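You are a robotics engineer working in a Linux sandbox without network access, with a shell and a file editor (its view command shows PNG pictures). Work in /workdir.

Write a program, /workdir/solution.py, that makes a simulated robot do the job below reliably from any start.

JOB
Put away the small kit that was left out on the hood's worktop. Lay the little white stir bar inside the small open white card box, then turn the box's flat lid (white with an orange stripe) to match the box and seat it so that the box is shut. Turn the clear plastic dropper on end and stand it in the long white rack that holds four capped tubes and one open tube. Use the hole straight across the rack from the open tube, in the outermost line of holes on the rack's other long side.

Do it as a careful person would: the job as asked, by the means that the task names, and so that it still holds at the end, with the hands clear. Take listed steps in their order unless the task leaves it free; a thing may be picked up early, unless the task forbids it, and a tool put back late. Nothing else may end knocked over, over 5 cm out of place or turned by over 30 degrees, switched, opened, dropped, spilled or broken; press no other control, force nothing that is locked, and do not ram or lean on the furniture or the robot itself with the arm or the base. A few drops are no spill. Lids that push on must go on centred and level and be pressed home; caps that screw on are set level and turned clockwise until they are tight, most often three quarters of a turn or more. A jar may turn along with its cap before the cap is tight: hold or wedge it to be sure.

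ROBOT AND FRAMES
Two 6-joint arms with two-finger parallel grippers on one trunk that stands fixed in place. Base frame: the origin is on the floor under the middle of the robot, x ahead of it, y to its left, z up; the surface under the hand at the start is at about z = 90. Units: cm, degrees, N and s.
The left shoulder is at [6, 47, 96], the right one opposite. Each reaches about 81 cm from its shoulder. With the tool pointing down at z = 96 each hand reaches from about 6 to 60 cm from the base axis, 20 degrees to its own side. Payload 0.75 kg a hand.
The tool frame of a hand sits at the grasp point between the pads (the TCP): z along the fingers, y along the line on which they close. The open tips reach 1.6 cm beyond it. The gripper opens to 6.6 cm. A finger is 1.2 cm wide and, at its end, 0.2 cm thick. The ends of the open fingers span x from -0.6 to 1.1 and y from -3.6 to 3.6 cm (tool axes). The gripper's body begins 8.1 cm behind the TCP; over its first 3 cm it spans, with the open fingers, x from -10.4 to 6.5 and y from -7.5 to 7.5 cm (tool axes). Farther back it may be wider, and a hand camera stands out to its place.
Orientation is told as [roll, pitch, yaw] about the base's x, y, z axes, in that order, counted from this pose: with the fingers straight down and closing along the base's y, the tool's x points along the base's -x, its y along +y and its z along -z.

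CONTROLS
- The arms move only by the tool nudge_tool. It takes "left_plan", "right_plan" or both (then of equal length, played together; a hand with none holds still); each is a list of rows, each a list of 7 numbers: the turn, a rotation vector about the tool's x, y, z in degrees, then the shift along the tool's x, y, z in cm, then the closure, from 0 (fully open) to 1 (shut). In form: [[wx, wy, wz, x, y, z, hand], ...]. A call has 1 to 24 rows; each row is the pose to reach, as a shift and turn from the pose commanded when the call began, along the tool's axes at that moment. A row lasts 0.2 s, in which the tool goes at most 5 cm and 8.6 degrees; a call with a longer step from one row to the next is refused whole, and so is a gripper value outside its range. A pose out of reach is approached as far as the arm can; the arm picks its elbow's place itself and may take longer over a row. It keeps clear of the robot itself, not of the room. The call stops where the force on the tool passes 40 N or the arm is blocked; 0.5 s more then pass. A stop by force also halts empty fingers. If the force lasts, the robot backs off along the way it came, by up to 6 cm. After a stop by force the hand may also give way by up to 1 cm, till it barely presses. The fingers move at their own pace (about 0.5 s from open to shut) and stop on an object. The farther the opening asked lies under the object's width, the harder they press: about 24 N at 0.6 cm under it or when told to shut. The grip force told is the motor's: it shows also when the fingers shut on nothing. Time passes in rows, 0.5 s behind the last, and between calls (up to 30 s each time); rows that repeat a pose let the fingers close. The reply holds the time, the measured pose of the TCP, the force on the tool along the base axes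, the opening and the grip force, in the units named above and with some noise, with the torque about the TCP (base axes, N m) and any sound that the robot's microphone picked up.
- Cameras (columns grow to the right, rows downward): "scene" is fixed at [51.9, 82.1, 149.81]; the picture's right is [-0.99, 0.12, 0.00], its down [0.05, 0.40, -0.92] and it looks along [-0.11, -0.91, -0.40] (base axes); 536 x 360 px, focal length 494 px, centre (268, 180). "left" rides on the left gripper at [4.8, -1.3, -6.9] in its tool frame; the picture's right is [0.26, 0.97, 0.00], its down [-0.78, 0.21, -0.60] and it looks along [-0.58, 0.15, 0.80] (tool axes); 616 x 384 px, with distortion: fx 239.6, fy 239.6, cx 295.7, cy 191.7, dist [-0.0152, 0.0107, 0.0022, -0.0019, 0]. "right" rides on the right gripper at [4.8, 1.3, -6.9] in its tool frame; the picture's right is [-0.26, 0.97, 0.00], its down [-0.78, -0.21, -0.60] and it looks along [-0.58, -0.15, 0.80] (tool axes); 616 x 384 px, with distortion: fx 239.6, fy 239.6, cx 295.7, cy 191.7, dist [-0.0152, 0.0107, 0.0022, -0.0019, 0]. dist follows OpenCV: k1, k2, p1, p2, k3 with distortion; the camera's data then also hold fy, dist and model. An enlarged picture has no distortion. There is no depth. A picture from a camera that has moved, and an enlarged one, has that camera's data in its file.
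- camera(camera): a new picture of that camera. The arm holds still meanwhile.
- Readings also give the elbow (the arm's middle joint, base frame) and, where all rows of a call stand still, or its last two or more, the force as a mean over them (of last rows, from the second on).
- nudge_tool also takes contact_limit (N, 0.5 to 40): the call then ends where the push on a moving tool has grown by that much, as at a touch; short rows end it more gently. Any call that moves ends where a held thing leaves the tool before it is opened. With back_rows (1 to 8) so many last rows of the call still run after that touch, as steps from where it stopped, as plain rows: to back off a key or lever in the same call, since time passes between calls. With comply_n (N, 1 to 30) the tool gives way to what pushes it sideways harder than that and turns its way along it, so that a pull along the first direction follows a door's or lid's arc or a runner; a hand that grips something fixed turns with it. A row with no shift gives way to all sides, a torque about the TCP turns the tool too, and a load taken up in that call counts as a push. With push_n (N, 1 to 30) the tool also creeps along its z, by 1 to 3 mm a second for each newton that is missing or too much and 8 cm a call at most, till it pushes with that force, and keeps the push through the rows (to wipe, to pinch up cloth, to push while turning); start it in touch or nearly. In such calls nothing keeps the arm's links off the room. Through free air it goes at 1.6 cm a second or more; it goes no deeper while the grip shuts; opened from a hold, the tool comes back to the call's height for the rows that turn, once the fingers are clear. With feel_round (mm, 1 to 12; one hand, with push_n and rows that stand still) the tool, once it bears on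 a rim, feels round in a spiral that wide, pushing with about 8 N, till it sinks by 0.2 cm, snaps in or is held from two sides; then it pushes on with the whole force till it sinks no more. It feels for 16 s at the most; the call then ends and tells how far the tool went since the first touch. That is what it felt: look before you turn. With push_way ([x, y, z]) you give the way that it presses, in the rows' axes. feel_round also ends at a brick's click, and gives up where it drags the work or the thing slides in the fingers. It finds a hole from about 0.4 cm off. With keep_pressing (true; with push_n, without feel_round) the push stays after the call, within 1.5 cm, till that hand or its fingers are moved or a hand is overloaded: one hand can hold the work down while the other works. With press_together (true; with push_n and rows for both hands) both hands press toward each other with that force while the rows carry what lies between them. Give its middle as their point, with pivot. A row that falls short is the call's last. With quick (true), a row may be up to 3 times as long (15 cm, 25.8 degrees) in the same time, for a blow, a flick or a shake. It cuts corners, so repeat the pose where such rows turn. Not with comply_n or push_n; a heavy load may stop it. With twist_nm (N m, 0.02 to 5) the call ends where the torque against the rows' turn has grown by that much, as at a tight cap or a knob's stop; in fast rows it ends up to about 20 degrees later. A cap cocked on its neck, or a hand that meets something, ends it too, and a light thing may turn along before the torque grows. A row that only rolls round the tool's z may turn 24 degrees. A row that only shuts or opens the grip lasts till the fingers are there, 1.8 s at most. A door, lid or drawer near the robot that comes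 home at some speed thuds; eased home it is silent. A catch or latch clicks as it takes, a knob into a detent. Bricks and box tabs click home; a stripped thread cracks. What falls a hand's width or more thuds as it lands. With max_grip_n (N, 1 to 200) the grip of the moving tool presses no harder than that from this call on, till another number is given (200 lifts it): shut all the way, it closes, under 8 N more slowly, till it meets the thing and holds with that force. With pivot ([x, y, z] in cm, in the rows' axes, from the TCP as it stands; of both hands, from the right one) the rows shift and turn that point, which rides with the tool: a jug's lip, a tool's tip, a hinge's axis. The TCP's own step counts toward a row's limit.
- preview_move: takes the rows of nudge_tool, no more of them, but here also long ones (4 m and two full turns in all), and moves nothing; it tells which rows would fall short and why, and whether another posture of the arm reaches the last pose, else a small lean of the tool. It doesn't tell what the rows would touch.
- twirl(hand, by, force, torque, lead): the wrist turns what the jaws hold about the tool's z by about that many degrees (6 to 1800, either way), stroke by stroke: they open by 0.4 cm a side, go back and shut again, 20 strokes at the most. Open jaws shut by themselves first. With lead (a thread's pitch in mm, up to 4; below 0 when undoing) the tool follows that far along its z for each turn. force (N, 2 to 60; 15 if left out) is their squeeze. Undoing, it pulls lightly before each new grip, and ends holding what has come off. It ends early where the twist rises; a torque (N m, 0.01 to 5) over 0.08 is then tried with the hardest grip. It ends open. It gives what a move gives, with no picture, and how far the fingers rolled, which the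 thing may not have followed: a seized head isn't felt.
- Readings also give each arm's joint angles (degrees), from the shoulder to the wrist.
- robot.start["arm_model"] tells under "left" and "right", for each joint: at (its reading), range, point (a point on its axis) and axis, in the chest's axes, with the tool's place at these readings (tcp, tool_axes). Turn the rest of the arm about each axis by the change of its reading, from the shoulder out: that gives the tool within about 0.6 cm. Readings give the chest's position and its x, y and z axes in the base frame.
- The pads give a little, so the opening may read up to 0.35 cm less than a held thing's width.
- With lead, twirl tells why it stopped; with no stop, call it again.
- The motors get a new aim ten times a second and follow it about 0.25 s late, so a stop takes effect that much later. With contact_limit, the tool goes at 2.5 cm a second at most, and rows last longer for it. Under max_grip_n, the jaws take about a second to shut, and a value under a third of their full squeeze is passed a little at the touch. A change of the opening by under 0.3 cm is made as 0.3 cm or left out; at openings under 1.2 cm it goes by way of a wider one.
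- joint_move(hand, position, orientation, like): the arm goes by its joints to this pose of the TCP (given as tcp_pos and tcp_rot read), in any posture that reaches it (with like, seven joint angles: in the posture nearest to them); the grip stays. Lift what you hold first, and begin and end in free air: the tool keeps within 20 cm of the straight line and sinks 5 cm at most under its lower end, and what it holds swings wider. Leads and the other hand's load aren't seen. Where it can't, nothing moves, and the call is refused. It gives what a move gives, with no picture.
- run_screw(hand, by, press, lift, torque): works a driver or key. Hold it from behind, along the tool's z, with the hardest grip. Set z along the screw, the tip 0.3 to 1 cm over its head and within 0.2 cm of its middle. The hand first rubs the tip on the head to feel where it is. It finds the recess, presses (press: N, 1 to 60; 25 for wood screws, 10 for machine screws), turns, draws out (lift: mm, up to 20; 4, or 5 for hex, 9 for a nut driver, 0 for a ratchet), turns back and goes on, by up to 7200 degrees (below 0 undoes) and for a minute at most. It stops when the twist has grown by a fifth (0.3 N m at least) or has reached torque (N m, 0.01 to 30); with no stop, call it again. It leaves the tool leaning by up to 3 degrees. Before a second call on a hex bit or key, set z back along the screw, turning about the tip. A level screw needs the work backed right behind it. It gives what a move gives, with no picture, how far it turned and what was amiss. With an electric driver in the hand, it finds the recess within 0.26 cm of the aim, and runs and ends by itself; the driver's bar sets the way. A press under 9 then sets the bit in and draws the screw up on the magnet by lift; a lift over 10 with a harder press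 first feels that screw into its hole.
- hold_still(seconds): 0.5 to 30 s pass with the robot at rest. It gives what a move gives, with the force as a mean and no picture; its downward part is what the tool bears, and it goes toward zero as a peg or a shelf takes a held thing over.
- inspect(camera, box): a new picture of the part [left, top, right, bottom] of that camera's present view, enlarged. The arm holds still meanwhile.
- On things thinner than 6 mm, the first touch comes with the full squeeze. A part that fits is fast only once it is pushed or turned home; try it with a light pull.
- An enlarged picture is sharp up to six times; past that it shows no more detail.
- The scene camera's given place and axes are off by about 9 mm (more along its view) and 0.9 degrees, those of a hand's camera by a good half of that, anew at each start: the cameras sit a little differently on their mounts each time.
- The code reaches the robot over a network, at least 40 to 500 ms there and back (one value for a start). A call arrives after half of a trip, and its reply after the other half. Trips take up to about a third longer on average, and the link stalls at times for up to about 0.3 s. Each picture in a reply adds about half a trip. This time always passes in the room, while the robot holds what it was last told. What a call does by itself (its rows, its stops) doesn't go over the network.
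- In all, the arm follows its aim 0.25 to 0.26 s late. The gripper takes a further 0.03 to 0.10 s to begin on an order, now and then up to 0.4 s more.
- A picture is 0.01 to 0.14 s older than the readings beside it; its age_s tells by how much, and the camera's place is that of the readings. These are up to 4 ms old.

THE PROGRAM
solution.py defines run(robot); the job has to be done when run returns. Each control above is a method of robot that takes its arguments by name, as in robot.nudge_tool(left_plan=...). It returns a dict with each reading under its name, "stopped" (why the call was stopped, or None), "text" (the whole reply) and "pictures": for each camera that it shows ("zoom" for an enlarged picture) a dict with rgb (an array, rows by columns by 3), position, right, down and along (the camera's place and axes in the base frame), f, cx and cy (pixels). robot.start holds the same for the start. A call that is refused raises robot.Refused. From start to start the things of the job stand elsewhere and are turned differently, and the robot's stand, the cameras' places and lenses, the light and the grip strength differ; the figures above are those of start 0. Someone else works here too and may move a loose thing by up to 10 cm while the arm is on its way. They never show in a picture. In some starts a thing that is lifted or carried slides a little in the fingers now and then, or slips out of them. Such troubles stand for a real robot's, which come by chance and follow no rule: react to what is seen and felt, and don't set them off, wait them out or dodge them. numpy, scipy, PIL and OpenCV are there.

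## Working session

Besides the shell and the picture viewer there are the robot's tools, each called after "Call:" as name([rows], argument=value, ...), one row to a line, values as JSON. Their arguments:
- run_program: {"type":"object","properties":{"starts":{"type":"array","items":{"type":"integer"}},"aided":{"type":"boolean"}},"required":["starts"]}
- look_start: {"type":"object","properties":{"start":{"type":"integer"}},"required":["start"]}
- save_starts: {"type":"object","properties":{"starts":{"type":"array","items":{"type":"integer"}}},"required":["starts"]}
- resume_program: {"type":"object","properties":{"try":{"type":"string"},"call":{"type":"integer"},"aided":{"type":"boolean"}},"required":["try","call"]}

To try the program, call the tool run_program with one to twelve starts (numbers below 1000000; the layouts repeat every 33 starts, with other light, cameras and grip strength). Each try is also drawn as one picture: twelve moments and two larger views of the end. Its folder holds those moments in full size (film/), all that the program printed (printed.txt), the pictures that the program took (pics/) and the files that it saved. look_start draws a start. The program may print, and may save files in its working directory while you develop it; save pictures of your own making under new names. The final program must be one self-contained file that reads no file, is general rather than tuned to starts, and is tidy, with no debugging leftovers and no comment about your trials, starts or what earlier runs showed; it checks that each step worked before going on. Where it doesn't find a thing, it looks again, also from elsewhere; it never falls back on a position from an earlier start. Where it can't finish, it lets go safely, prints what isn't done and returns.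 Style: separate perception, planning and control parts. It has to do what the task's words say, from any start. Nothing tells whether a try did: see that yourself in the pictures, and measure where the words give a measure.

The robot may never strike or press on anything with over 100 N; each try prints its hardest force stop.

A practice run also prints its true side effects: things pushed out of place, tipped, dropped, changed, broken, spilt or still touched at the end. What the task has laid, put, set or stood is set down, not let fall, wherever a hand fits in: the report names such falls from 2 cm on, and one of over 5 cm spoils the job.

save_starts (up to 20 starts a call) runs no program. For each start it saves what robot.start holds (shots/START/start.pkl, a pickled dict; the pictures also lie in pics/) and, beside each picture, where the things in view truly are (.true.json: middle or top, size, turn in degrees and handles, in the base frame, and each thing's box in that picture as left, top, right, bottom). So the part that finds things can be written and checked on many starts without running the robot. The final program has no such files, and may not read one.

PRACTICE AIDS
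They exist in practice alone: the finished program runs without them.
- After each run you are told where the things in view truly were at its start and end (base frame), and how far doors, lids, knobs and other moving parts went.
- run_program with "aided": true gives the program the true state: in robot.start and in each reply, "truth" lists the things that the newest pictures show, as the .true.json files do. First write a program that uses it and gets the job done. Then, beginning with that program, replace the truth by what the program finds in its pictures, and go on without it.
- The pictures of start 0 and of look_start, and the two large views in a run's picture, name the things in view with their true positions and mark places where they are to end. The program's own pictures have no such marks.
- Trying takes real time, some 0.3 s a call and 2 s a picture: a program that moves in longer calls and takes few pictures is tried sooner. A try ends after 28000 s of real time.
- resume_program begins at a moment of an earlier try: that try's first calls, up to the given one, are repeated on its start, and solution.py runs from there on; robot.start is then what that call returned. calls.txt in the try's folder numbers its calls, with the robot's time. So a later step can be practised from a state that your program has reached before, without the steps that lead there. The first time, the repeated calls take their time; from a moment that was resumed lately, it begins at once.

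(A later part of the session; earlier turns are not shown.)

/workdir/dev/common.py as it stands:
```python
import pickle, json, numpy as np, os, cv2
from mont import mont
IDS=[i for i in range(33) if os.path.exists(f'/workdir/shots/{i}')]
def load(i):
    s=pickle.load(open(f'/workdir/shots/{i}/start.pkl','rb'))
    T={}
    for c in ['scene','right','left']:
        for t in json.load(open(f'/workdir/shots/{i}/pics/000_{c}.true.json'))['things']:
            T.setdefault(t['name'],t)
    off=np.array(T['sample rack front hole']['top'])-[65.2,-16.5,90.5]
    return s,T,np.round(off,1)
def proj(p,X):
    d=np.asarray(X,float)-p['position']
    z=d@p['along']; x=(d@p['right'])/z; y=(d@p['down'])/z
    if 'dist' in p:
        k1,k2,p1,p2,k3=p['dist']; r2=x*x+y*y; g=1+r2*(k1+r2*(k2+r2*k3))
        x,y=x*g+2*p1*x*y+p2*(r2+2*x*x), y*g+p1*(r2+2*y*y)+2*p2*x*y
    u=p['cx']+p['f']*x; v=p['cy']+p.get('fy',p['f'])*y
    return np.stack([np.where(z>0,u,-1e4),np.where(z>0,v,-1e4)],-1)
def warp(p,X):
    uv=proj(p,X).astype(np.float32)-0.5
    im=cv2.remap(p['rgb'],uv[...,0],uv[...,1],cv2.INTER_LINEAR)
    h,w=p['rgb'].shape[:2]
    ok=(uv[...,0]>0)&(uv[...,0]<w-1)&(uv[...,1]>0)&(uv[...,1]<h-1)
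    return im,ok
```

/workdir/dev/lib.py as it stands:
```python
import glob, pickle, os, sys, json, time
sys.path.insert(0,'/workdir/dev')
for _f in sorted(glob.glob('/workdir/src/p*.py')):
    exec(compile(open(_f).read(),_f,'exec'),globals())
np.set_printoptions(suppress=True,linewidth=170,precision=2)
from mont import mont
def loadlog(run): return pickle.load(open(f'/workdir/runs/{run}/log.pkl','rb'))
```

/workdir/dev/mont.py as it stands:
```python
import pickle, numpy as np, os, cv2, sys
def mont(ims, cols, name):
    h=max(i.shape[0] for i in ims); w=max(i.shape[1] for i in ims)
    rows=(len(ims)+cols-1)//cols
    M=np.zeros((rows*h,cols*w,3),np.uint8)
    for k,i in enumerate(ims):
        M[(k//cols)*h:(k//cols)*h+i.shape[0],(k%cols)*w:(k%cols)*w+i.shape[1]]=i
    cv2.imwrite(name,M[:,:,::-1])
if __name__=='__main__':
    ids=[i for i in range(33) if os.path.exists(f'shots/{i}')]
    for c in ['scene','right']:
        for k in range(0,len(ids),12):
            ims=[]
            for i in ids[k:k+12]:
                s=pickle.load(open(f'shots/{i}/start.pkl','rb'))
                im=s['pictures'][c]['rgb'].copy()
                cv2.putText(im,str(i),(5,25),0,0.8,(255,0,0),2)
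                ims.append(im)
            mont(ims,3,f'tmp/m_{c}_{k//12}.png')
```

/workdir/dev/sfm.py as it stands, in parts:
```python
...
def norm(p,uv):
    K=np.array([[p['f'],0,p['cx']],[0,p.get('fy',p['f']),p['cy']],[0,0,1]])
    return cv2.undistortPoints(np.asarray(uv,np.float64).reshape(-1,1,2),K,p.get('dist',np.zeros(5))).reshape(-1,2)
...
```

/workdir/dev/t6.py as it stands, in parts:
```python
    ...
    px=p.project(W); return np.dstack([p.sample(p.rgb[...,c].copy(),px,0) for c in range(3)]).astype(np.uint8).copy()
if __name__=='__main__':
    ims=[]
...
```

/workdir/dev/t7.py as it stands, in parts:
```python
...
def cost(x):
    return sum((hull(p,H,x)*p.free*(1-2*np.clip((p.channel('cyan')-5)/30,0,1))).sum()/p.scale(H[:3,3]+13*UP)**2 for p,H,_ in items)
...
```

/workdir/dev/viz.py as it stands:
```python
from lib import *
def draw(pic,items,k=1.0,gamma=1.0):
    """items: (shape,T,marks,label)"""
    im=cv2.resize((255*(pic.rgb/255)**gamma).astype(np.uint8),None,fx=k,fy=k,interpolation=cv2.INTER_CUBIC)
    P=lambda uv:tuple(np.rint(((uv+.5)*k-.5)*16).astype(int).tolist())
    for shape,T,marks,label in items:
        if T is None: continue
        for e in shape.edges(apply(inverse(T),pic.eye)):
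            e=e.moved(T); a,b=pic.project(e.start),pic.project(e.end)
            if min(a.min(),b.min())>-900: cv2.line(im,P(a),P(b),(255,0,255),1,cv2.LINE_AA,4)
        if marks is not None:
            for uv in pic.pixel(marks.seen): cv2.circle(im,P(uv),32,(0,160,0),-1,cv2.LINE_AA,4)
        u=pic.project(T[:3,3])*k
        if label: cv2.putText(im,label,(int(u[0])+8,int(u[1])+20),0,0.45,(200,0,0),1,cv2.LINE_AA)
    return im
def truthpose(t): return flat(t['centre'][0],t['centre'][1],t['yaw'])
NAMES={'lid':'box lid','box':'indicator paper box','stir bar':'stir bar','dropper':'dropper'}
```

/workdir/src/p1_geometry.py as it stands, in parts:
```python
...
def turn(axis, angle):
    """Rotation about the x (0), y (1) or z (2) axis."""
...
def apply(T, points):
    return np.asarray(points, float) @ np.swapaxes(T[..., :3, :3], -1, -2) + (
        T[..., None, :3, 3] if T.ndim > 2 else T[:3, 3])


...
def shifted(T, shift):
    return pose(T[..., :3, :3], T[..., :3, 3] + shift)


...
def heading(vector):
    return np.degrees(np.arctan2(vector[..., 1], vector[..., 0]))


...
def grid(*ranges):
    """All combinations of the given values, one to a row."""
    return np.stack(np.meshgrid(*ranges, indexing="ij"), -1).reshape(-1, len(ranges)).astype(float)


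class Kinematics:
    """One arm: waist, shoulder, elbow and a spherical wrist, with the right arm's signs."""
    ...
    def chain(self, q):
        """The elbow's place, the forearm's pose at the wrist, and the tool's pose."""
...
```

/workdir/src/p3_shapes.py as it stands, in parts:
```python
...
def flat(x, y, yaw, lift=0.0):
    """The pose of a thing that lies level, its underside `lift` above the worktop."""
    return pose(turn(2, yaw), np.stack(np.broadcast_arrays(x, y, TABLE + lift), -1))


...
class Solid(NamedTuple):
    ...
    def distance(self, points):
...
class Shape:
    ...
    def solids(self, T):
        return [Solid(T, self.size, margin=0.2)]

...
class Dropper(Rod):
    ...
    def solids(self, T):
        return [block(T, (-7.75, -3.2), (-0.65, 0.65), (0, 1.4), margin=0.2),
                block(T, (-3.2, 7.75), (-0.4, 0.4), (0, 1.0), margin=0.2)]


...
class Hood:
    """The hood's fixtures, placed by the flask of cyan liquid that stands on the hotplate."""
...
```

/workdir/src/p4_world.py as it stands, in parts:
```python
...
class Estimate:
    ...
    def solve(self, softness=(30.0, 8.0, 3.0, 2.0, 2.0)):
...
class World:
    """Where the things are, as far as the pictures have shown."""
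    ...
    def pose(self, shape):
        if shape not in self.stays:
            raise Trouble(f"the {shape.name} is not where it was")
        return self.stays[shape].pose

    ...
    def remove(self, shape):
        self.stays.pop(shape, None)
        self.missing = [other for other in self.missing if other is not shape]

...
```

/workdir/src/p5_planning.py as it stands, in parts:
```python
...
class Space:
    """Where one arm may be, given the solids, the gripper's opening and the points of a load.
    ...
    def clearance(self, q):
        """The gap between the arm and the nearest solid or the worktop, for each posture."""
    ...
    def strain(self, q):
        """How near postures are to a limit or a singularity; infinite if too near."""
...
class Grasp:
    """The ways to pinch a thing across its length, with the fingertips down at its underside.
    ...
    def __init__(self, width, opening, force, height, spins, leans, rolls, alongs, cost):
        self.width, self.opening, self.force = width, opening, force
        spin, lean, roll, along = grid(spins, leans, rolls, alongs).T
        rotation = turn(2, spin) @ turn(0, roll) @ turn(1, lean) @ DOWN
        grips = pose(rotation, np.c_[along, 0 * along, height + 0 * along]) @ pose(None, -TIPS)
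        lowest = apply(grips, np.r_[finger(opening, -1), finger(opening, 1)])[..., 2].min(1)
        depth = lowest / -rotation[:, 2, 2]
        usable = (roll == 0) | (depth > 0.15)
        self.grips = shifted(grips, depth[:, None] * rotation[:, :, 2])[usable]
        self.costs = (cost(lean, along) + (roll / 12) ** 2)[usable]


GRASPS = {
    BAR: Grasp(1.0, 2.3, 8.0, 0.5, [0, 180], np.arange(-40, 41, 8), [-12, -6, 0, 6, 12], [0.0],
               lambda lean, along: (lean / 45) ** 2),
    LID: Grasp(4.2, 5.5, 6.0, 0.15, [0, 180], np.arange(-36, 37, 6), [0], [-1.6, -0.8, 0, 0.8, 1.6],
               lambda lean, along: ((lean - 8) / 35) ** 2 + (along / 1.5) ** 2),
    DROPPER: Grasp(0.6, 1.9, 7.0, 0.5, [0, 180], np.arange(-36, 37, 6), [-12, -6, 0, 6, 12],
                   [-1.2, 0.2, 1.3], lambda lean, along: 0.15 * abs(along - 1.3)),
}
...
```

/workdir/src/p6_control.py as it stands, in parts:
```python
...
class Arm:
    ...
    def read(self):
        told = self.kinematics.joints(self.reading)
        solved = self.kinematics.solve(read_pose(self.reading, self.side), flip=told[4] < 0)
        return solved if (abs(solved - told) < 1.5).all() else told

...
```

View /workdir/tmp/a.png

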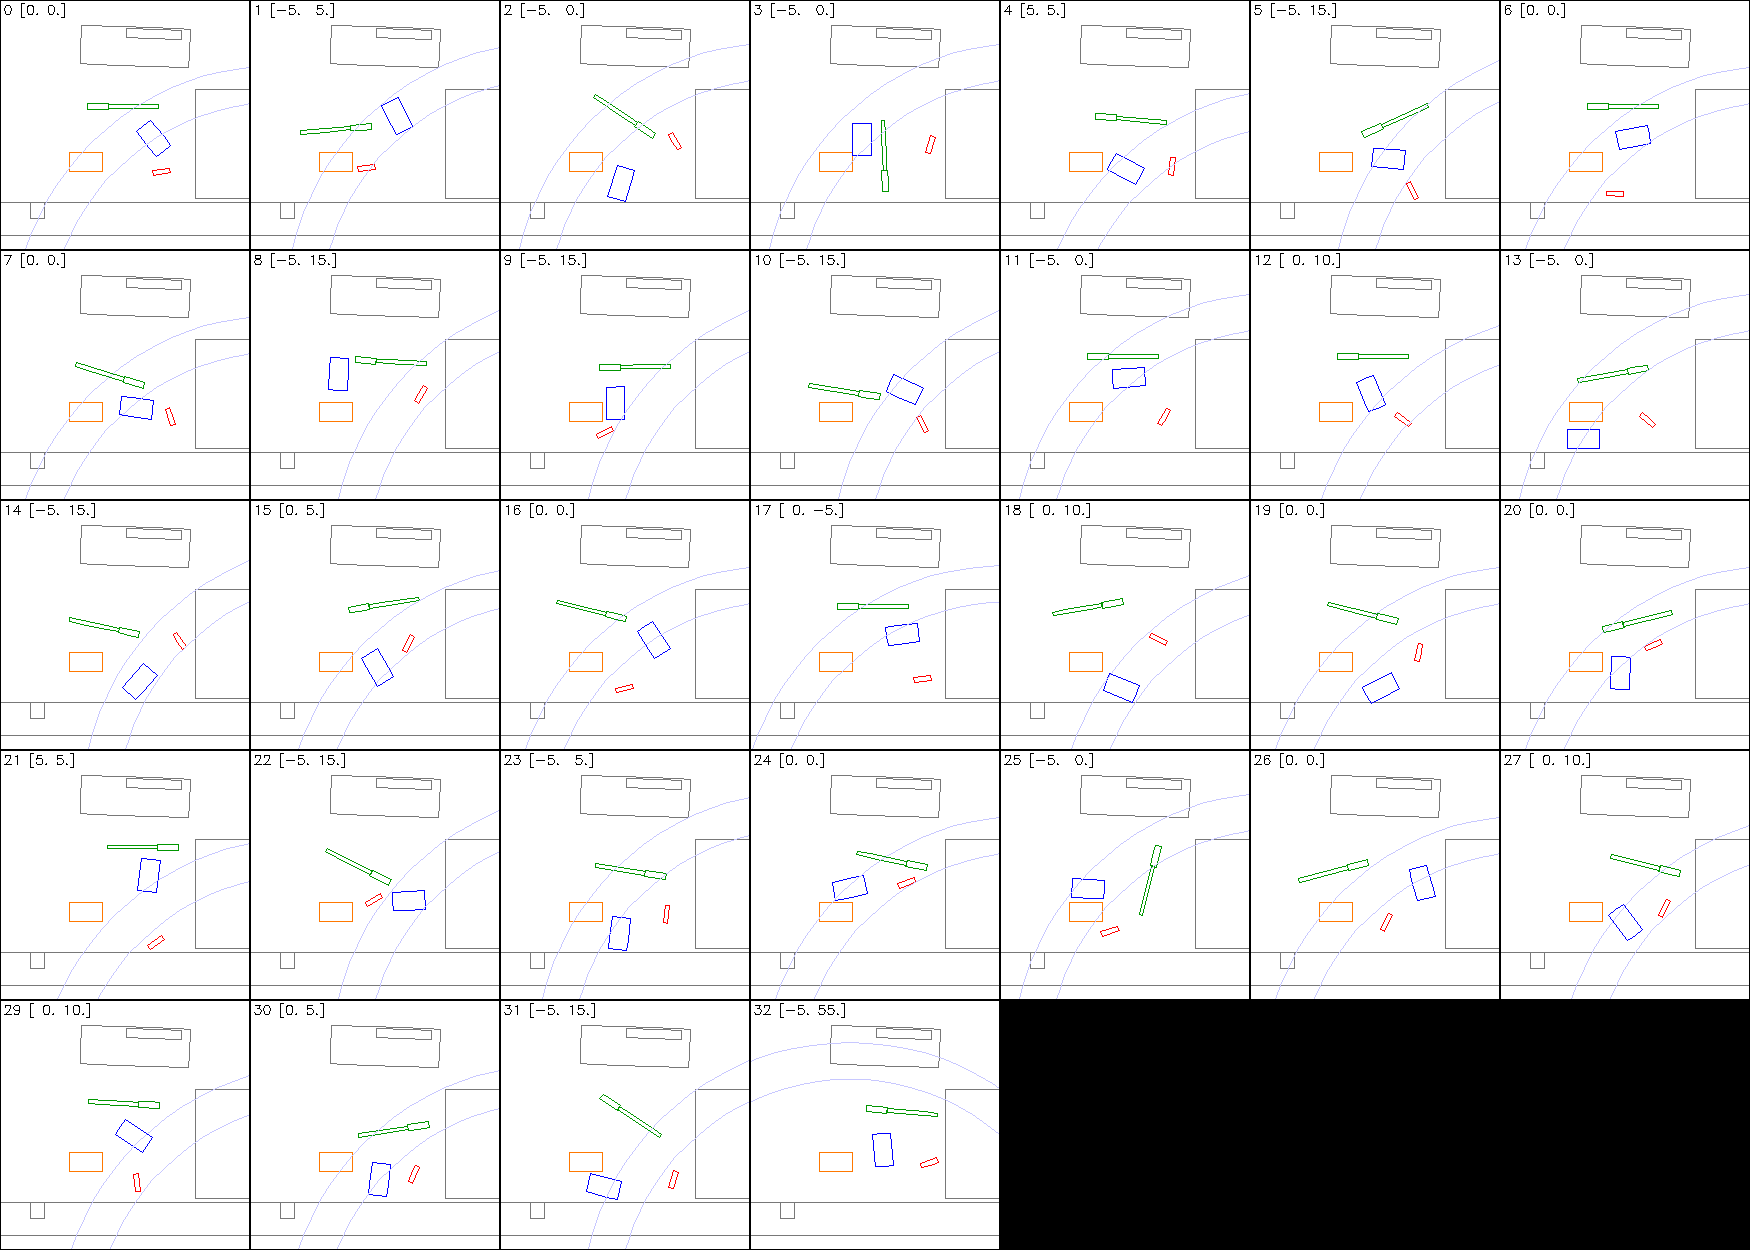

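```bash
cd /workdir/dev && cat > t15.py <<'E'
from viz import *
from common import load, IDS
def setup(i):
    s,T,off=load(i); side='right' if off[1]<30 else 'left'; K=Kinematics(s,side)
    W=World(None,Hood(flat(50.1+off[0],-36.4+off[1],0),0)); RK=flat(68.1+off[0],-15.7+off[1],-92); W.put(RACK,RK)
    for sh in (LID,BOX,BAR,DROPPER): W.put(sh,truthpose(T[NAMES[sh.name]]) if NAMES[sh.name] in T else flat(43+off[0],-5+off[1],-90))
    return K,W,RK
def why(sp,q):
    elbow, fore, tool = sp.kinematics.chain(q[None])
    links = [(fore[:, :3, 3], elbow, 3.3), (elbow, sp.kinematics.shoulder + 0 * elbow, 3.8)]
    points = np.concatenate([apply(tool, sp.balls[:, :3])] + [np.linspace(a, b, 9, endpoint=False, axis=1) for a, b, _ in links], 1)[0]
    radii = np.r_[sp.balls[:, 3], np.repeat([r for *_, r in links], 9)]
    D=np.array([s.distance(points)-radii for s in sp.solids]); a,b=np.unravel_index(D.argmin(),D.shape)
    return f'solid{a} '+('palm%d'%b if b<len(PALM) else 'finger' if b<len(sp.balls) else 'link%d'%(b-len(sp.balls)))
if __name__=='__main__':
  for i in [4,5,12,15,18,21,29,31,8,9,22]:
    K,W,RK=setup(i); W.remove(BAR); W.remove(LID); P=W.pose(DROPPER); sp=Space(K,W.solids(DROPPER),1.9,touching=True)
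    print(i,'dist',np.linalg.norm(P[:2,3]-K.shoulder[:2]).round(1),'yaw',heading(P[:,0]).round(), 'out',heading(P[:3,3]-K.shoulder).round())
    for rl in (6,12,18,24,30):
        spin,lean,roll,along=grid([0,180],np.arange(-54,55,6),[-rl,rl],[-5.4,-2,0,1.3,3,4.5]).T
        G=pose(turn(2, spin) @ turn(0, roll) @ turn(1, lean) @ DOWN,np.c_[along,0*along,0*along+.25])@pose(None,-TIPS)
        q=K.solve(P@G); st=sp.strain(q); ok=np.flatnonzero(np.isfinite(st))
        if not len(ok): print('   roll',rl,'unreachable'); continue
        g=sp.clearance(q[ok]); c=st[ok]+(lean[ok]/45)**2+np.where(g>0.3,0,100-g*10); b=c.argmin(); j=ok[b]
        print('   roll',rl,'n',len(ok),(g>0).sum(),'spin',spin[j],'lean',lean[j],'along',along[j],'strain',st[j].round(1),'gap',g[b].round(1),why(sp,q[j]),q[j].round())
E
python t15.py
```

```text
4 dist 63.4 yaw -95.0 out 36.0
   roll 6 n 135 18 spin 180.0 lean -18.0 along 3.0 strain 0.1 gap 1.0 solid0 palm8 [ 30.  47.  46.  12.  72. -58.]
   roll 12 n 134 27 spin 180.0 lean -12.0 along 4.5 strain 0.0 gap 0.4 solid1 palm8 [ 32.  42.  54.   3.  67. -55.]
   roll 18 n 136 41 spin 180.0 lean -6.0 along 3.0 strain 0.0 gap 0.8 solid1 palm8 [ 37.  44.  51.  -8.  68. -48.]
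   roll 24 n 140 60 spin 180.0 lean 0.0 along 3.0 strain 0.0 gap 0.8 solid14 finger [ 40.  44.  52. -18.  67. -41.]
   roll 30 n 141 67 spin 0.0 lean 0.0 along 0.0 strain 0.0 gap 0.7 solid14 finger [ 43.  46.  51. -24.  64. 145.]
5 dist 60.3 yaw -66.0 out 47.0
   roll 6 n 152 10 spin 180.0 lean -12.0 along 0.0 strain 0.8 gap 0.4 solid3 link3 [ 44.  50.  40.   9.  81. -71.]
   roll 12 n 152 27 spin 180.0 lean -6.0 along 1.3 strain 0.0 gap 0.8 solid1 palm7 [ 46.  44.  51.   1.  72. -69.]
   roll 18 n 157 42 spin 180.0 lean 0.0 along -2.0 strain 0.0 gap 0.9 solid14 finger [ 52.  45.  50.  -9.  70. -60.]
   roll 24 n 171 44 spin 180.0 lean 0.0 along -2.0 strain 0.0 gap 0.5 solid14 finger [ 53.  40.  60. -13.  59. -56.]
   roll 30 n 184 24 spin 180.0 lean 0.0 along 0.0 strain 0.0 gap 0.4 solid14 finger [ 52.  34.  72. -18.  48. -53.]
12 dist 65.9 yaw -90.0 out 42.0
   roll 6 n 91 0 spin 180.0 lean -18.0 along 4.5 strain 1.8 gap -0.0 solid3 link3 [ 35.  52.  35.  12.  77. -57.]
   roll 12 n 95 13 spin 180.0 lean -18.0 along 4.5 strain 0.0 gap 0.9 solid3 link2 [ 37.  46.  48.   8.  66. -57.]
   roll 18 n 101 25 spin 180.0 lean -12.0 along 4.5 strain 0.0 gap 0.8 solid1 palm7 [ 40.  45.  50.  -2.  63. -52.]
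   roll 24 n 107 33 spin 180.0 lean -6.0 along 4.5 strain 0.0 gap 0.7 solid14 finger [ 43.  44.  52. -13.  62. -44.]
   roll 30 n 116 20 spin 180.0 lean 0.0 along 4.5 strain 0.0 gap 0.7 solid14 finger [ 46.  45.  53. -24.  63. -36.]
15 dist 61.6 yaw -81.0 out 36.0
   roll 6 n 135 12 spin 180.0 lean -18.0 along 1.3 strain 0.4 gap 0.5 solid3 link3 [ 31.  49.  43.  15.  77. -71.]
   roll 12 n 136 36 spin 180.0 lean -6.0 along 4.5 strain 0.0 gap 0.5 solid0 palm7 [ 33.  43.  52.   1.  72. -67.]
   roll 18 n 140 53 spin 180.0 lean 0.0 along 1.3 strain 0.0 gap 0.9 solid1 palm7 [ 39.  45.  50.  -9.  70. -58.]
   roll 24 n 152 68 spin 0.0 lean 0.0 along -2.0 strain 0.0 gap 0.8 solid1 palm5 [ 42.  44.  53. -14.  63. 128.]
   roll 30 n 167 82 spin 0.0 lean 0.0 along -5.4 strain 0.0 gap 0.7 solid14 palm0 [ 46.  45.  53. -21.  59. 134.]
18 dist 71.0 yaw 100.0 out 47.0
   roll 6 n 2 0 spin 0.0 lean -54.0 along -5.4 strain 2.5 gap -7.3 solid3 link3 [ 29.  61.  33.  53.  68. -87.]
   roll 12 n 9 0 spin 180.0 lean 36.0 along -5.4 strain 2.9 gap -2.1 solid3 link3 [ 34.  58.  32.  30.  67. 104.]
   roll 18 n 25 5 spin 180.0 lean 30.0 along -5.4 strain 0.8 gap 0.5 solid3 link3 [ 37.  53.  40.  22.  60. 105.]
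   roll 24 n 45 20 spin 180.0 lean 24.0 along -5.4 strain 0.1 gap 0.6 solid0 palm5 [ 40.  49.  47.  12.  53. 110.]
   roll 30 n 69 37 spin 0.0 lean -18.0 along -5.4 strain 0.0 gap 0.5 solid14 palm4 [ 43.  47.  50.  -0.  48. -62.]
21 dist 65.9 yaw 90.0 out 32.0
   roll 6 n 43 0 spin 0.0 lean -54.0 along -5.4 strain 1.5 gap -5.8 solid3 link2 [ 12.  59.  37.  55.  81. -83.]
   roll 12 n 64 0 spin 0.0 lean -30.0 along 1.3 strain 2.1 gap -1.9 solid3 link2 [ 26.  55.  34.  24.  68. -72.]
   roll 18 n 87 0 spin 0.0 lean -30.0 along 4.5 strain 1.4 gap -0.1 solid14 finger [ 30.  54.  37.  20.  60. -71.]
   roll 24 n 108 3 spin 0.0 lean -18.0 along 4.5 strain 1.9 gap 0.6 solid14 finger [ 34.  54.  35.   2.  61. -60.]
   roll 30 n 124 6 spin 0.0 lean -18.0 along 4.5 strain 0.0 gap 0.4 solid14 finger [ 36.  49.  48.  -2.  49. -59.]
29 dist 66.2 yaw 87.0 out 41.0
   roll 6 n 89 0 spin 0.0 lean -24.0 along -2.0 strain 2.2 gap -0.2 solid3 link3 [ 35.  54.  34.  16.  73. -55.]
   roll 12 n 92 11 spin 0.0 lean -18.0 along -5.4 strain 0.0 gap 0.3 solid0 palm8 [ 36.  45.  51.   7.  64. -55.]
   roll 18 n 96 16 spin 0.0 lean -12.0 along -5.4 strain 0.0 gap 0.8 solid1 palm7 [ 39.  44.  52.  -3.  63. -49.]
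   roll 24 n 102 13 spin 0.0 lean -6.0 along -5.4 strain 0.0 gap 0.5 solid14 finger [ 42.  44.  53. -14.  62. -42.]
   roll 30 n 110 6 spin 0.0 lean -12.0 along -5.4 strain 0.0 gap 0.4 solid14 finger [ 42.  37.  67. -16.  46. -40.]
31 dist 63.1 yaw -124.0 out 48.0
   roll 6 n 100 52 spin 180.0 lean -12.0 along 4.5 strain 0.0 gap 1.0 solid0 palm8 [50. 42. 54. -5. 71. -6.]
   roll 12 n 111 31 spin 180.0 lean -12.0 along 4.5 strain 0.0 gap 0.9 solid0 palm8 [ 52.  41.  56. -12.  70.  -3.]
   roll 18 n 116 33 spin 180.0 lean -12.0 along 3.0 strain 0.0 gap 0.8 solid0 palm8 [ 54.  45.  50. -18.  73.  -0.]
   roll 24 n 127 36 spin 180.0 lean -12.0 along 3.0 strain 0.0 gap 0.7 solid14 palm4 [ 56.  45.  51. -25.  72.   3.]
   roll 30 n 148 36 spin 180.0 lean -6.0 along 4.5 strain 0.0 gap 0.6 solid14 palm4 [ 58.  48.  47. -31.  81.   5.]
8 dist 62.2 yaw -93.0 out 46.0
   roll 6 n 166 6 spin 180.0 lean -12.0 along 1.3 strain 0.8 gap 0.8 solid3 link3 [ 45.  49.  40.   4.  78. -44.]
   roll 12 n 165 17 spin 180.0 lean -6.0 along 3.0 strain 0.0 gap 0.8 solid1 palm7 [ 47.  46.  47.  -5.  75. -40.]
   roll 18 n 164 25 spin 180.0 lean 0.0 along 4.5 strain 0.0 gap 0.3 solid1 palm8 [ 49.  43.  52. -15.  73. -35.]
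   roll 24 n 166 37 spin 180.0 lean 0.0 along 3.0 strain 0.0 gap 0.8 solid1 palm8 [ 52.  43.  54. -21.  70. -30.]
   roll 30 n 164 45 spin 180.0 lean 0.0 along 1.3 strain 0.0 gap 0.7 solid1 palm8 [ 54.  45.  54. -27.  67. -25.]
9 dist 62.5 yaw -89.0 out 48.0
   roll 6 n 160 10 spin 180.0 lean -18.0 along 1.3 strain 0.0 gap 0.6 solid3 link3 [ 44.  45.  48.  10.  70. -50.]
   roll 12 n 160 23 spin 180.0 lean -6.0 along 4.5 strain 0.0 gap 0.4 solid1 palm7 [ 47.  43.  52.  -5.  72. -44.]
   roll 18 n 159 33 spin 180.0 lean 0.0 along 4.5 strain 0.0 gap 0.9 solid1 palm7 [ 50.  44.  52. -14.  73. -38.]
   roll 24 n 159 40 spin 180.0 lean 0.0 along 3.0 strain 0.0 gap 0.8 solid1 palm8 [ 53.  43.  54. -20.  69. -33.]
   roll 30 n 161 37 spin 180.0 lean 0.0 along 1.3 strain 0.0 gap 0.7 solid14 finger [ 56.  44.  54. -27.  65. -28.]
22 dist 66.9 yaw 63.0 out 51.0
   roll 6 n 109 38 spin 0.0 lean -18.0 along -5.4 strain 0.0 gap 1.0 solid14 finger [ 51.  44.  51.  -2.  66. -12.]
   roll 12 n 92 32 spin 0.0 lean -18.0 along -5.4 strain 0.0 gap 0.9 solid14 finger [53. 43. 54. -9. 64. -9.]
   roll 18 n 81 17 spin 0.0 lean -18.0 along -5.4 strain 0.0 gap 0.7 solid14 finger [ 55.  42.  56. -16.  62.  -5.]
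   roll 24 n 79 18 spin 0.0 lean -12.0 along -5.4 strain 0.1 gap 0.7 solid14 finger [ 58.  48.  46. -23.  72.  -3.]
   roll 30 n 85 18 spin 0.0 lean -12.0 along -5.4 strain 0.0 gap 0.6 solid14 finger [ 60.  48.  48. -30.  71.   0.]
```

```bash
cd /workdir && python - <<'E'
import re
p='src/p5_planning.py'; s=open(p).read()
s=s.replace('''        depth = lowest / -rotation[:, 2, 2]
        usable = (roll == 0) | (depth > 0.15)
        self.grips = shifted(grips, depth[:, None] * rotation[:, :, 2])[usable]
        self.costs = (cost(lean, along) + (roll / 12) ** 2)[usable]
''','''        self.grips = shifted(grips, (lowest / -rotation[:, 2, 2])[:, None] * rotation[:, :, 2])
        self.costs = cost(lean, along) + (roll / 12) ** 2
''')
s=s.replace('''    BAR: Grasp(1.0, 2.3, 8.0, 0.5, [0, 180], np.arange(-40, 41, 8), [-12, -6, 0, 6, 12], [0.0],''','''    BAR: Grasp(1.0, 2.1, 8.0, 0.5, [0, 180], np.arange(-40, 41, 8), np.arange(-30, 31, 6), [0.0],''')
s=s.replace('''[0, 180], np.arange(-36, 37, 6), [0], [-1.6''','''[0, 180], np.arange(-48, 49, 4), [0], [-1.6''')
s=s.replace('''Grasp(0.6, 1.9, 7.0, 0.5, [0, 180], np.arange(-36, 37, 6), [-12, -6, 0, 6, 12],
                   [-1.2, 0.2, 1.3], lambda lean, along: 0.15 * abs(along - 1.3)),''','''Grasp(0.6, 1.7, 7.0, 0.5, [0, 180], np.arange(-42, 43, 6), np.arange(-30, 31, 6),
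                   [-2.2, -1.0, 0.2, 1.3, 2.8, 4.2], lambda lean, along: 0.15 * abs(along - 1.3)),''')
open(p,'w').write(s)
E
cd dev; (python t13.py 3 8 14 22 10 26 4 5 > ../tmp/o1 &  python t13.py 12 15 18 21 29 31 0 6 > ../tmp/o2; wait; cat ../tmp/o1 ../tmp/o2)
```

```text
 3 |  3.8 lean  16 roll  12 x 0.0 drop 1.0 |  0.2 lean   0 roll   0 x 0.0 tilt  0 flip 0 |  0.4 lean  36 roll   0 x 1.4 az -12 q [ 42.  34.  70. -53.  53.  79.] 1s
 8 | none | 12.4 lean  40 roll   0 x 0.9 tilt 18 flip 1 | 12.1 lean   5 roll -30 x 1.3 az   6 q [  53.   49.   63. -100.   47.  112.] STAGE 433 0.6-0.9 2.7 lean -12 roll -12 7s
14 |  5.6 lean   0 roll -24 x 0.0 drop 0.8 |  1.6 lean -32 roll   0 x 0.1 tilt  0 flip 1 |  1.0 lean  30 roll   0 x 0.3 az  24 q [ 45.  41.  59. -39.  29.  47.] 1s
22 |  3.6 lean -16 roll  -6 x-0.1 drop 1.1 | 14.5 lean  24 roll   0 x 0.0 tilt 16 flip 0 |  1.7 lean  30 roll   0 x 0.3 az  24 q [ 45.  41.  59. -39.  29.  47.] 2s
10 |  3.6 lean  -8 roll -12 x 0.0 drop 1.1 |  7.2 lean -32 roll   0 x-1.5 tilt  6 flip 1 |  1.0 lean  30 roll   0 x 0.3 az  24 q [ 45.  41.  59. -39.  29.  47.] 2s
26 |  6.0 lean   8 roll   0 x-0.1 drop 1.7 |  4.8 lean   8 roll   0 x 0.8 tilt  9 flip 1 |  0.6 lean  36 roll   6 x 1.4 az   6 q [ 34.  35.  68. -40.  35.  53.] 4s
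 4 |  3.4 lean  -8 roll  -6 x-0.0 drop 1.2 |  0.9 lean  28 roll   0 x 0.0 tilt  0 flip 1 | 11.6 lean   5 roll -30 x 1.3 az  -0 q [  40.   52.   57. -101.   40.  110.] STAGE 606 1.4-2.3 NONE 9s
 5 |  3.5 lean  -8 roll  -6 x-0.0 drop 1.2 |  1.6 lean -32 roll   0 x 0.1 tilt  0 flip 0 |  6.0 lean  11 roll -18 x 1.3 az  12 q [ 51.  45.  67. -95.  38. 107.] STAGE 594 1.0-1.9 5.5 lean -11 roll  18 10s
12 |  4.8 lean -16 roll  -6 x-0.1 drop 1.3 |  0.7 lean  28 roll   0 x 0.0 tilt  0 flip 1 | none STAGE 459 1.0-1.6 NONE 8s
15 |  3.2 lean   0 roll  -6 x 0.0 drop 1.2 |  0.7 lean -16 roll   0 x-0.0 tilt  0 flip 0 |  7.5 lean  11 roll -24 x 1.3 az  -6 q [ 44.  46.  64. -90.  49. 104.] STAGE 602 0.4-0.7 4.4 lean   6 roll -18 9s
18 |  3.4 lean  -8 roll  -6 x 0.0 drop 1.2 |  1.2 lean  28 roll   0 x 0.0 tilt  0 flip 1 |  5.9 lean  27 roll  24 x-2.3 az  30 q [ 36.  39.  57. -10.  26.  13.] 1s
21 |  4.6 lean -24 roll  -6 x 0.1 drop 1.4 |  0.6 lean  28 roll   0 x 0.0 tilt  0 flip 1 | none STAGE 615 1.2-1.5 5.9 lean -28 roll -18 7s
29 |  3.9 lean -16 roll  -6 x-0.1 drop 1.3 |  1.3 lean -28 roll   0 x 0.0 tilt  0 flip 1 |  7.3 lean  17 roll  18 x 1.3 az   6 q [ 44.  46.  59. -78.  37.  90.] STAGE 516 0.8-1.3 2.4 lean -29 roll -12 7s
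31 |  4.0 lean -16 roll  -6 x-0.1 drop 1.3 | none | none STAGE 761 0.6-0.9 NONE 10s
 0 |  3.2 lean   0 roll   6 x 0.0 drop 1.2 |  0.3 lean   8 roll   0 x-0.0 tilt  0 flip 1 |  7.1 lean  11 roll -18 x 1.3 az -18 q [ 43.  46.  64. -86.  59. 105.] STAGE 634 0.3-0.4 1.6 lean  -6 roll -12 8s
 6 |  3.2 lean   0 roll   6 x 0.0 drop 1.2 |  0.3 lean   8 roll   0 x-0.0 tilt  0 flip 1 |  7.1 lean  11 roll -18 x 1.3 az -18 q [ 43.  46.  64. -86.  59. 105.] STAGE 505 0.3-0.5 2.1 lean   0 roll -12 8s
```

```bash
cd /workdir/dev && cat > t16.py <<'E'
from t15 import *
for i in [8,22,10,26,21,3,25,24,1]:
    K,W,RK=setup(i); W.remove(BAR); W.remove(LID); P=W.pose(BOX); sp=Space(K,W.solids(BOX),5.0,touching=True)
    print(i,'dist',np.linalg.norm(P[:2,3]-K.shoulder[:2]).round(1),'yaw',heading(P[:,0]).round(), 'out',heading(P[:3,3]-K.shoulder).round())
    for spin in (0,180):
        o=''
        for lean in range(-48,49,12):
            G=pose(turn(2, spin) @ turn(1, lean) @ DOWN,[0,0,2.9])@pose(None,-TIPS)
            q=K.solve(P@G); st=sp.strain(q)
            if np.isfinite(st): o+=f' | {lean} s{st:.1f} g{sp.clearance(q[None])[0]:.1f} {why(sp,q)}'
        print('   ',spin,o)
K,W,RK=setup(8); P=W.pose(BAR); sp=Space(K,W.solids(BAR),2.1,touching=True); g=GRASPS[BAR]; q=K.solve(P@g.grips); ok=np.isfinite(sp.strain(q)); c=sp.clearance(q[ok]); 
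for j in np.argsort(-c)[:6]: G=g.grips[ok][j]; print(c[j].round(1),why(sp,q[ok][j]),np.degrees(np.arcsin(G[2,:2])).round())
E
python t16.py
```

```text
8 dist 69.3 yaw -3.0 out 55.0
    0 
    180 
22 dist 53.7 yaw 93.0 out 50.0
    0  | -48 s0.0 g-6.2 solid3 palm11 | -36 s0.0 g-3.7 solid3 palm12 | -24 s0.0 g-2.2 solid1 palm8 | -12 s0.0 g-0.3 solid3 palm8 | 0 s0.0 g1.5 solid3 palm8
    180  | -12 s2.8 g1.0 solid3 palm5 | 0 s0.0 g-2.0 solid3 palm5 | 12 s0.0 g-4.7 solid3 palm5 | 24 s0.0 g-6.0 solid3 palm5 | 36 s0.0 g-6.7 solid3 palm5 | 48 s0.0 g-7.3 solid1 palm5
10 dist 55.9 yaw 66.0 out 49.0
    0  | -48 s0.4 g-3.8 solid3 palm0 | -36 s0.0 g-2.4 solid0 palm8 | -24 s0.0 g-0.6 solid1 palm8 | -12 s0.0 g0.7 solid1 palm8 | 0 s1.6 g2.1 solid3 palm8
    180  | 0 s1.4 g0.1 solid3 palm5 | 12 s0.5 g-1.6 solid3 palm5 | 24 s0.2 g-2.4 solid1 palm5 | 36 s0.0 g-3.9 solid0 palm5 | 48 s0.4 g-6.9 solid0 palm5
26 dist 49.2 yaw -165.0 out 28.0
    0  | 12 s0.8 g-3.1 solid3 palm4 | 24 s0.4 g-3.0 solid3 palm4 | 36 s0.0 g-2.2 solid0 palm5 | 48 s1.3 g-2.5 solid0 finger
    180  | -48 s1.2 g-2.4 solid0 finger | -36 s0.0 g-2.4 solid3 palm0 | -24 s0.0 g-3.0 solid3 palm0 | -12 s0.0 g-3.0 solid3 palm0 | 0 s0.0 g-2.4 solid3 palm0 | 12 s0.0 g-1.3 solid3 palm0
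21 dist 60.1 yaw -7.0 out 34.0
    0  | -48 s0.0 g3.4 solid0 palm0 | -36 s0.0 g3.6 solid3 palm0 | -24 s0.0 g3.2 solid3 palm0
    180  | 12 s1.9 g2.7 solid2 palm4 | 24 s0.0 g3.3 solid3 palm4 | 36 s0.0 g3.6 solid0 palm4 | 48 s0.0 g1.1 solid8 palm5
3 dist 51.8 yaw -180.0 out 45.0
    0  | -12 s0.1 g2.2 solid15 finger | 0 s0.0 g2.3 solid15 finger | 12 s0.0 g2.3 solid15 finger | 24 s0.0 g2.2 solid15 finger | 36 s0.0 g2.1 solid15 finger | 48 s0.0 g1.1 solid8 palm5
    180  | -48 s0.0 g2.1 solid15 finger | -36 s0.0 g2.1 solid15 finger | -24 s0.0 g2.2 solid15 finger | -12 s0.0 g2.3 solid15 finger | 0 s0.0 g2.3 solid15 finger | 12 s0.2 g2.2 solid15 finger
25 dist 55.6 yaw 87.0 out 48.0
    0  | -48 s0.0 g3.1 solid15 palm7 | -36 s0.0 g3.6 solid15 palm7 | -24 s0.0 g3.7 solid15 palm7 | -12 s0.0 g3.8 solid15 palm7 | 0 s1.0 g3.4 solid7 palm4
    180  | 0 s0.4 g3.5 solid7 palm0 | 12 s0.0 g3.8 solid15 palm5 | 24 s0.0 g3.7 solid15 palm5 | 36 s0.0 g3.5 solid15 palm5 | 48 s0.0 g0.7 solid15 palm5
24 dist 57.5 yaw -79.0 out 43.0
    0  | 12 s0.1 g3.5 solid15 finger | 24 s0.0 g3.7 solid15 finger | 36 s0.0 g3.3 solid14 palm5 | 48 s0.0 g0.4 solid14 palm5
    180  | -48 s0.0 g1.9 solid3 link2 | -36 s0.0 g3.6 solid15 finger | -24 s0.0 g3.7 solid15 finger | -12 s0.3 g3.5 solid15 finger
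1 dist 53.8 yaw -154.0 out 39.0
    0  | 12 s0.9 g2.2 solid2 palm4 | 24 s0.5 g0.6 solid3 palm4 | 36 s0.0 g-0.4 solid3 palm4 | 48 s1.2 g-1.1 solid1 palm4
    180  | -48 s1.1 g-0.9 solid1 palm0 | -36 s0.0 g-0.2 solid3 palm0 | -24 s0.0 g1.0 solid3 palm0 | -12 s0.0 g2.6 solid2 palm0 | 0 s0.0 g3.2 solid14 finger
1.0 solid0 finger [-23. -18.]
1.0 solid0 finger [-36. -24.]
1.0 solid0 palm0 [-40.  -6.]
1.0 solid0 finger [23. 18.]
1.0 solid0 finger [16. 12.]
1.0 solid0 finger [-30. -18.]
```

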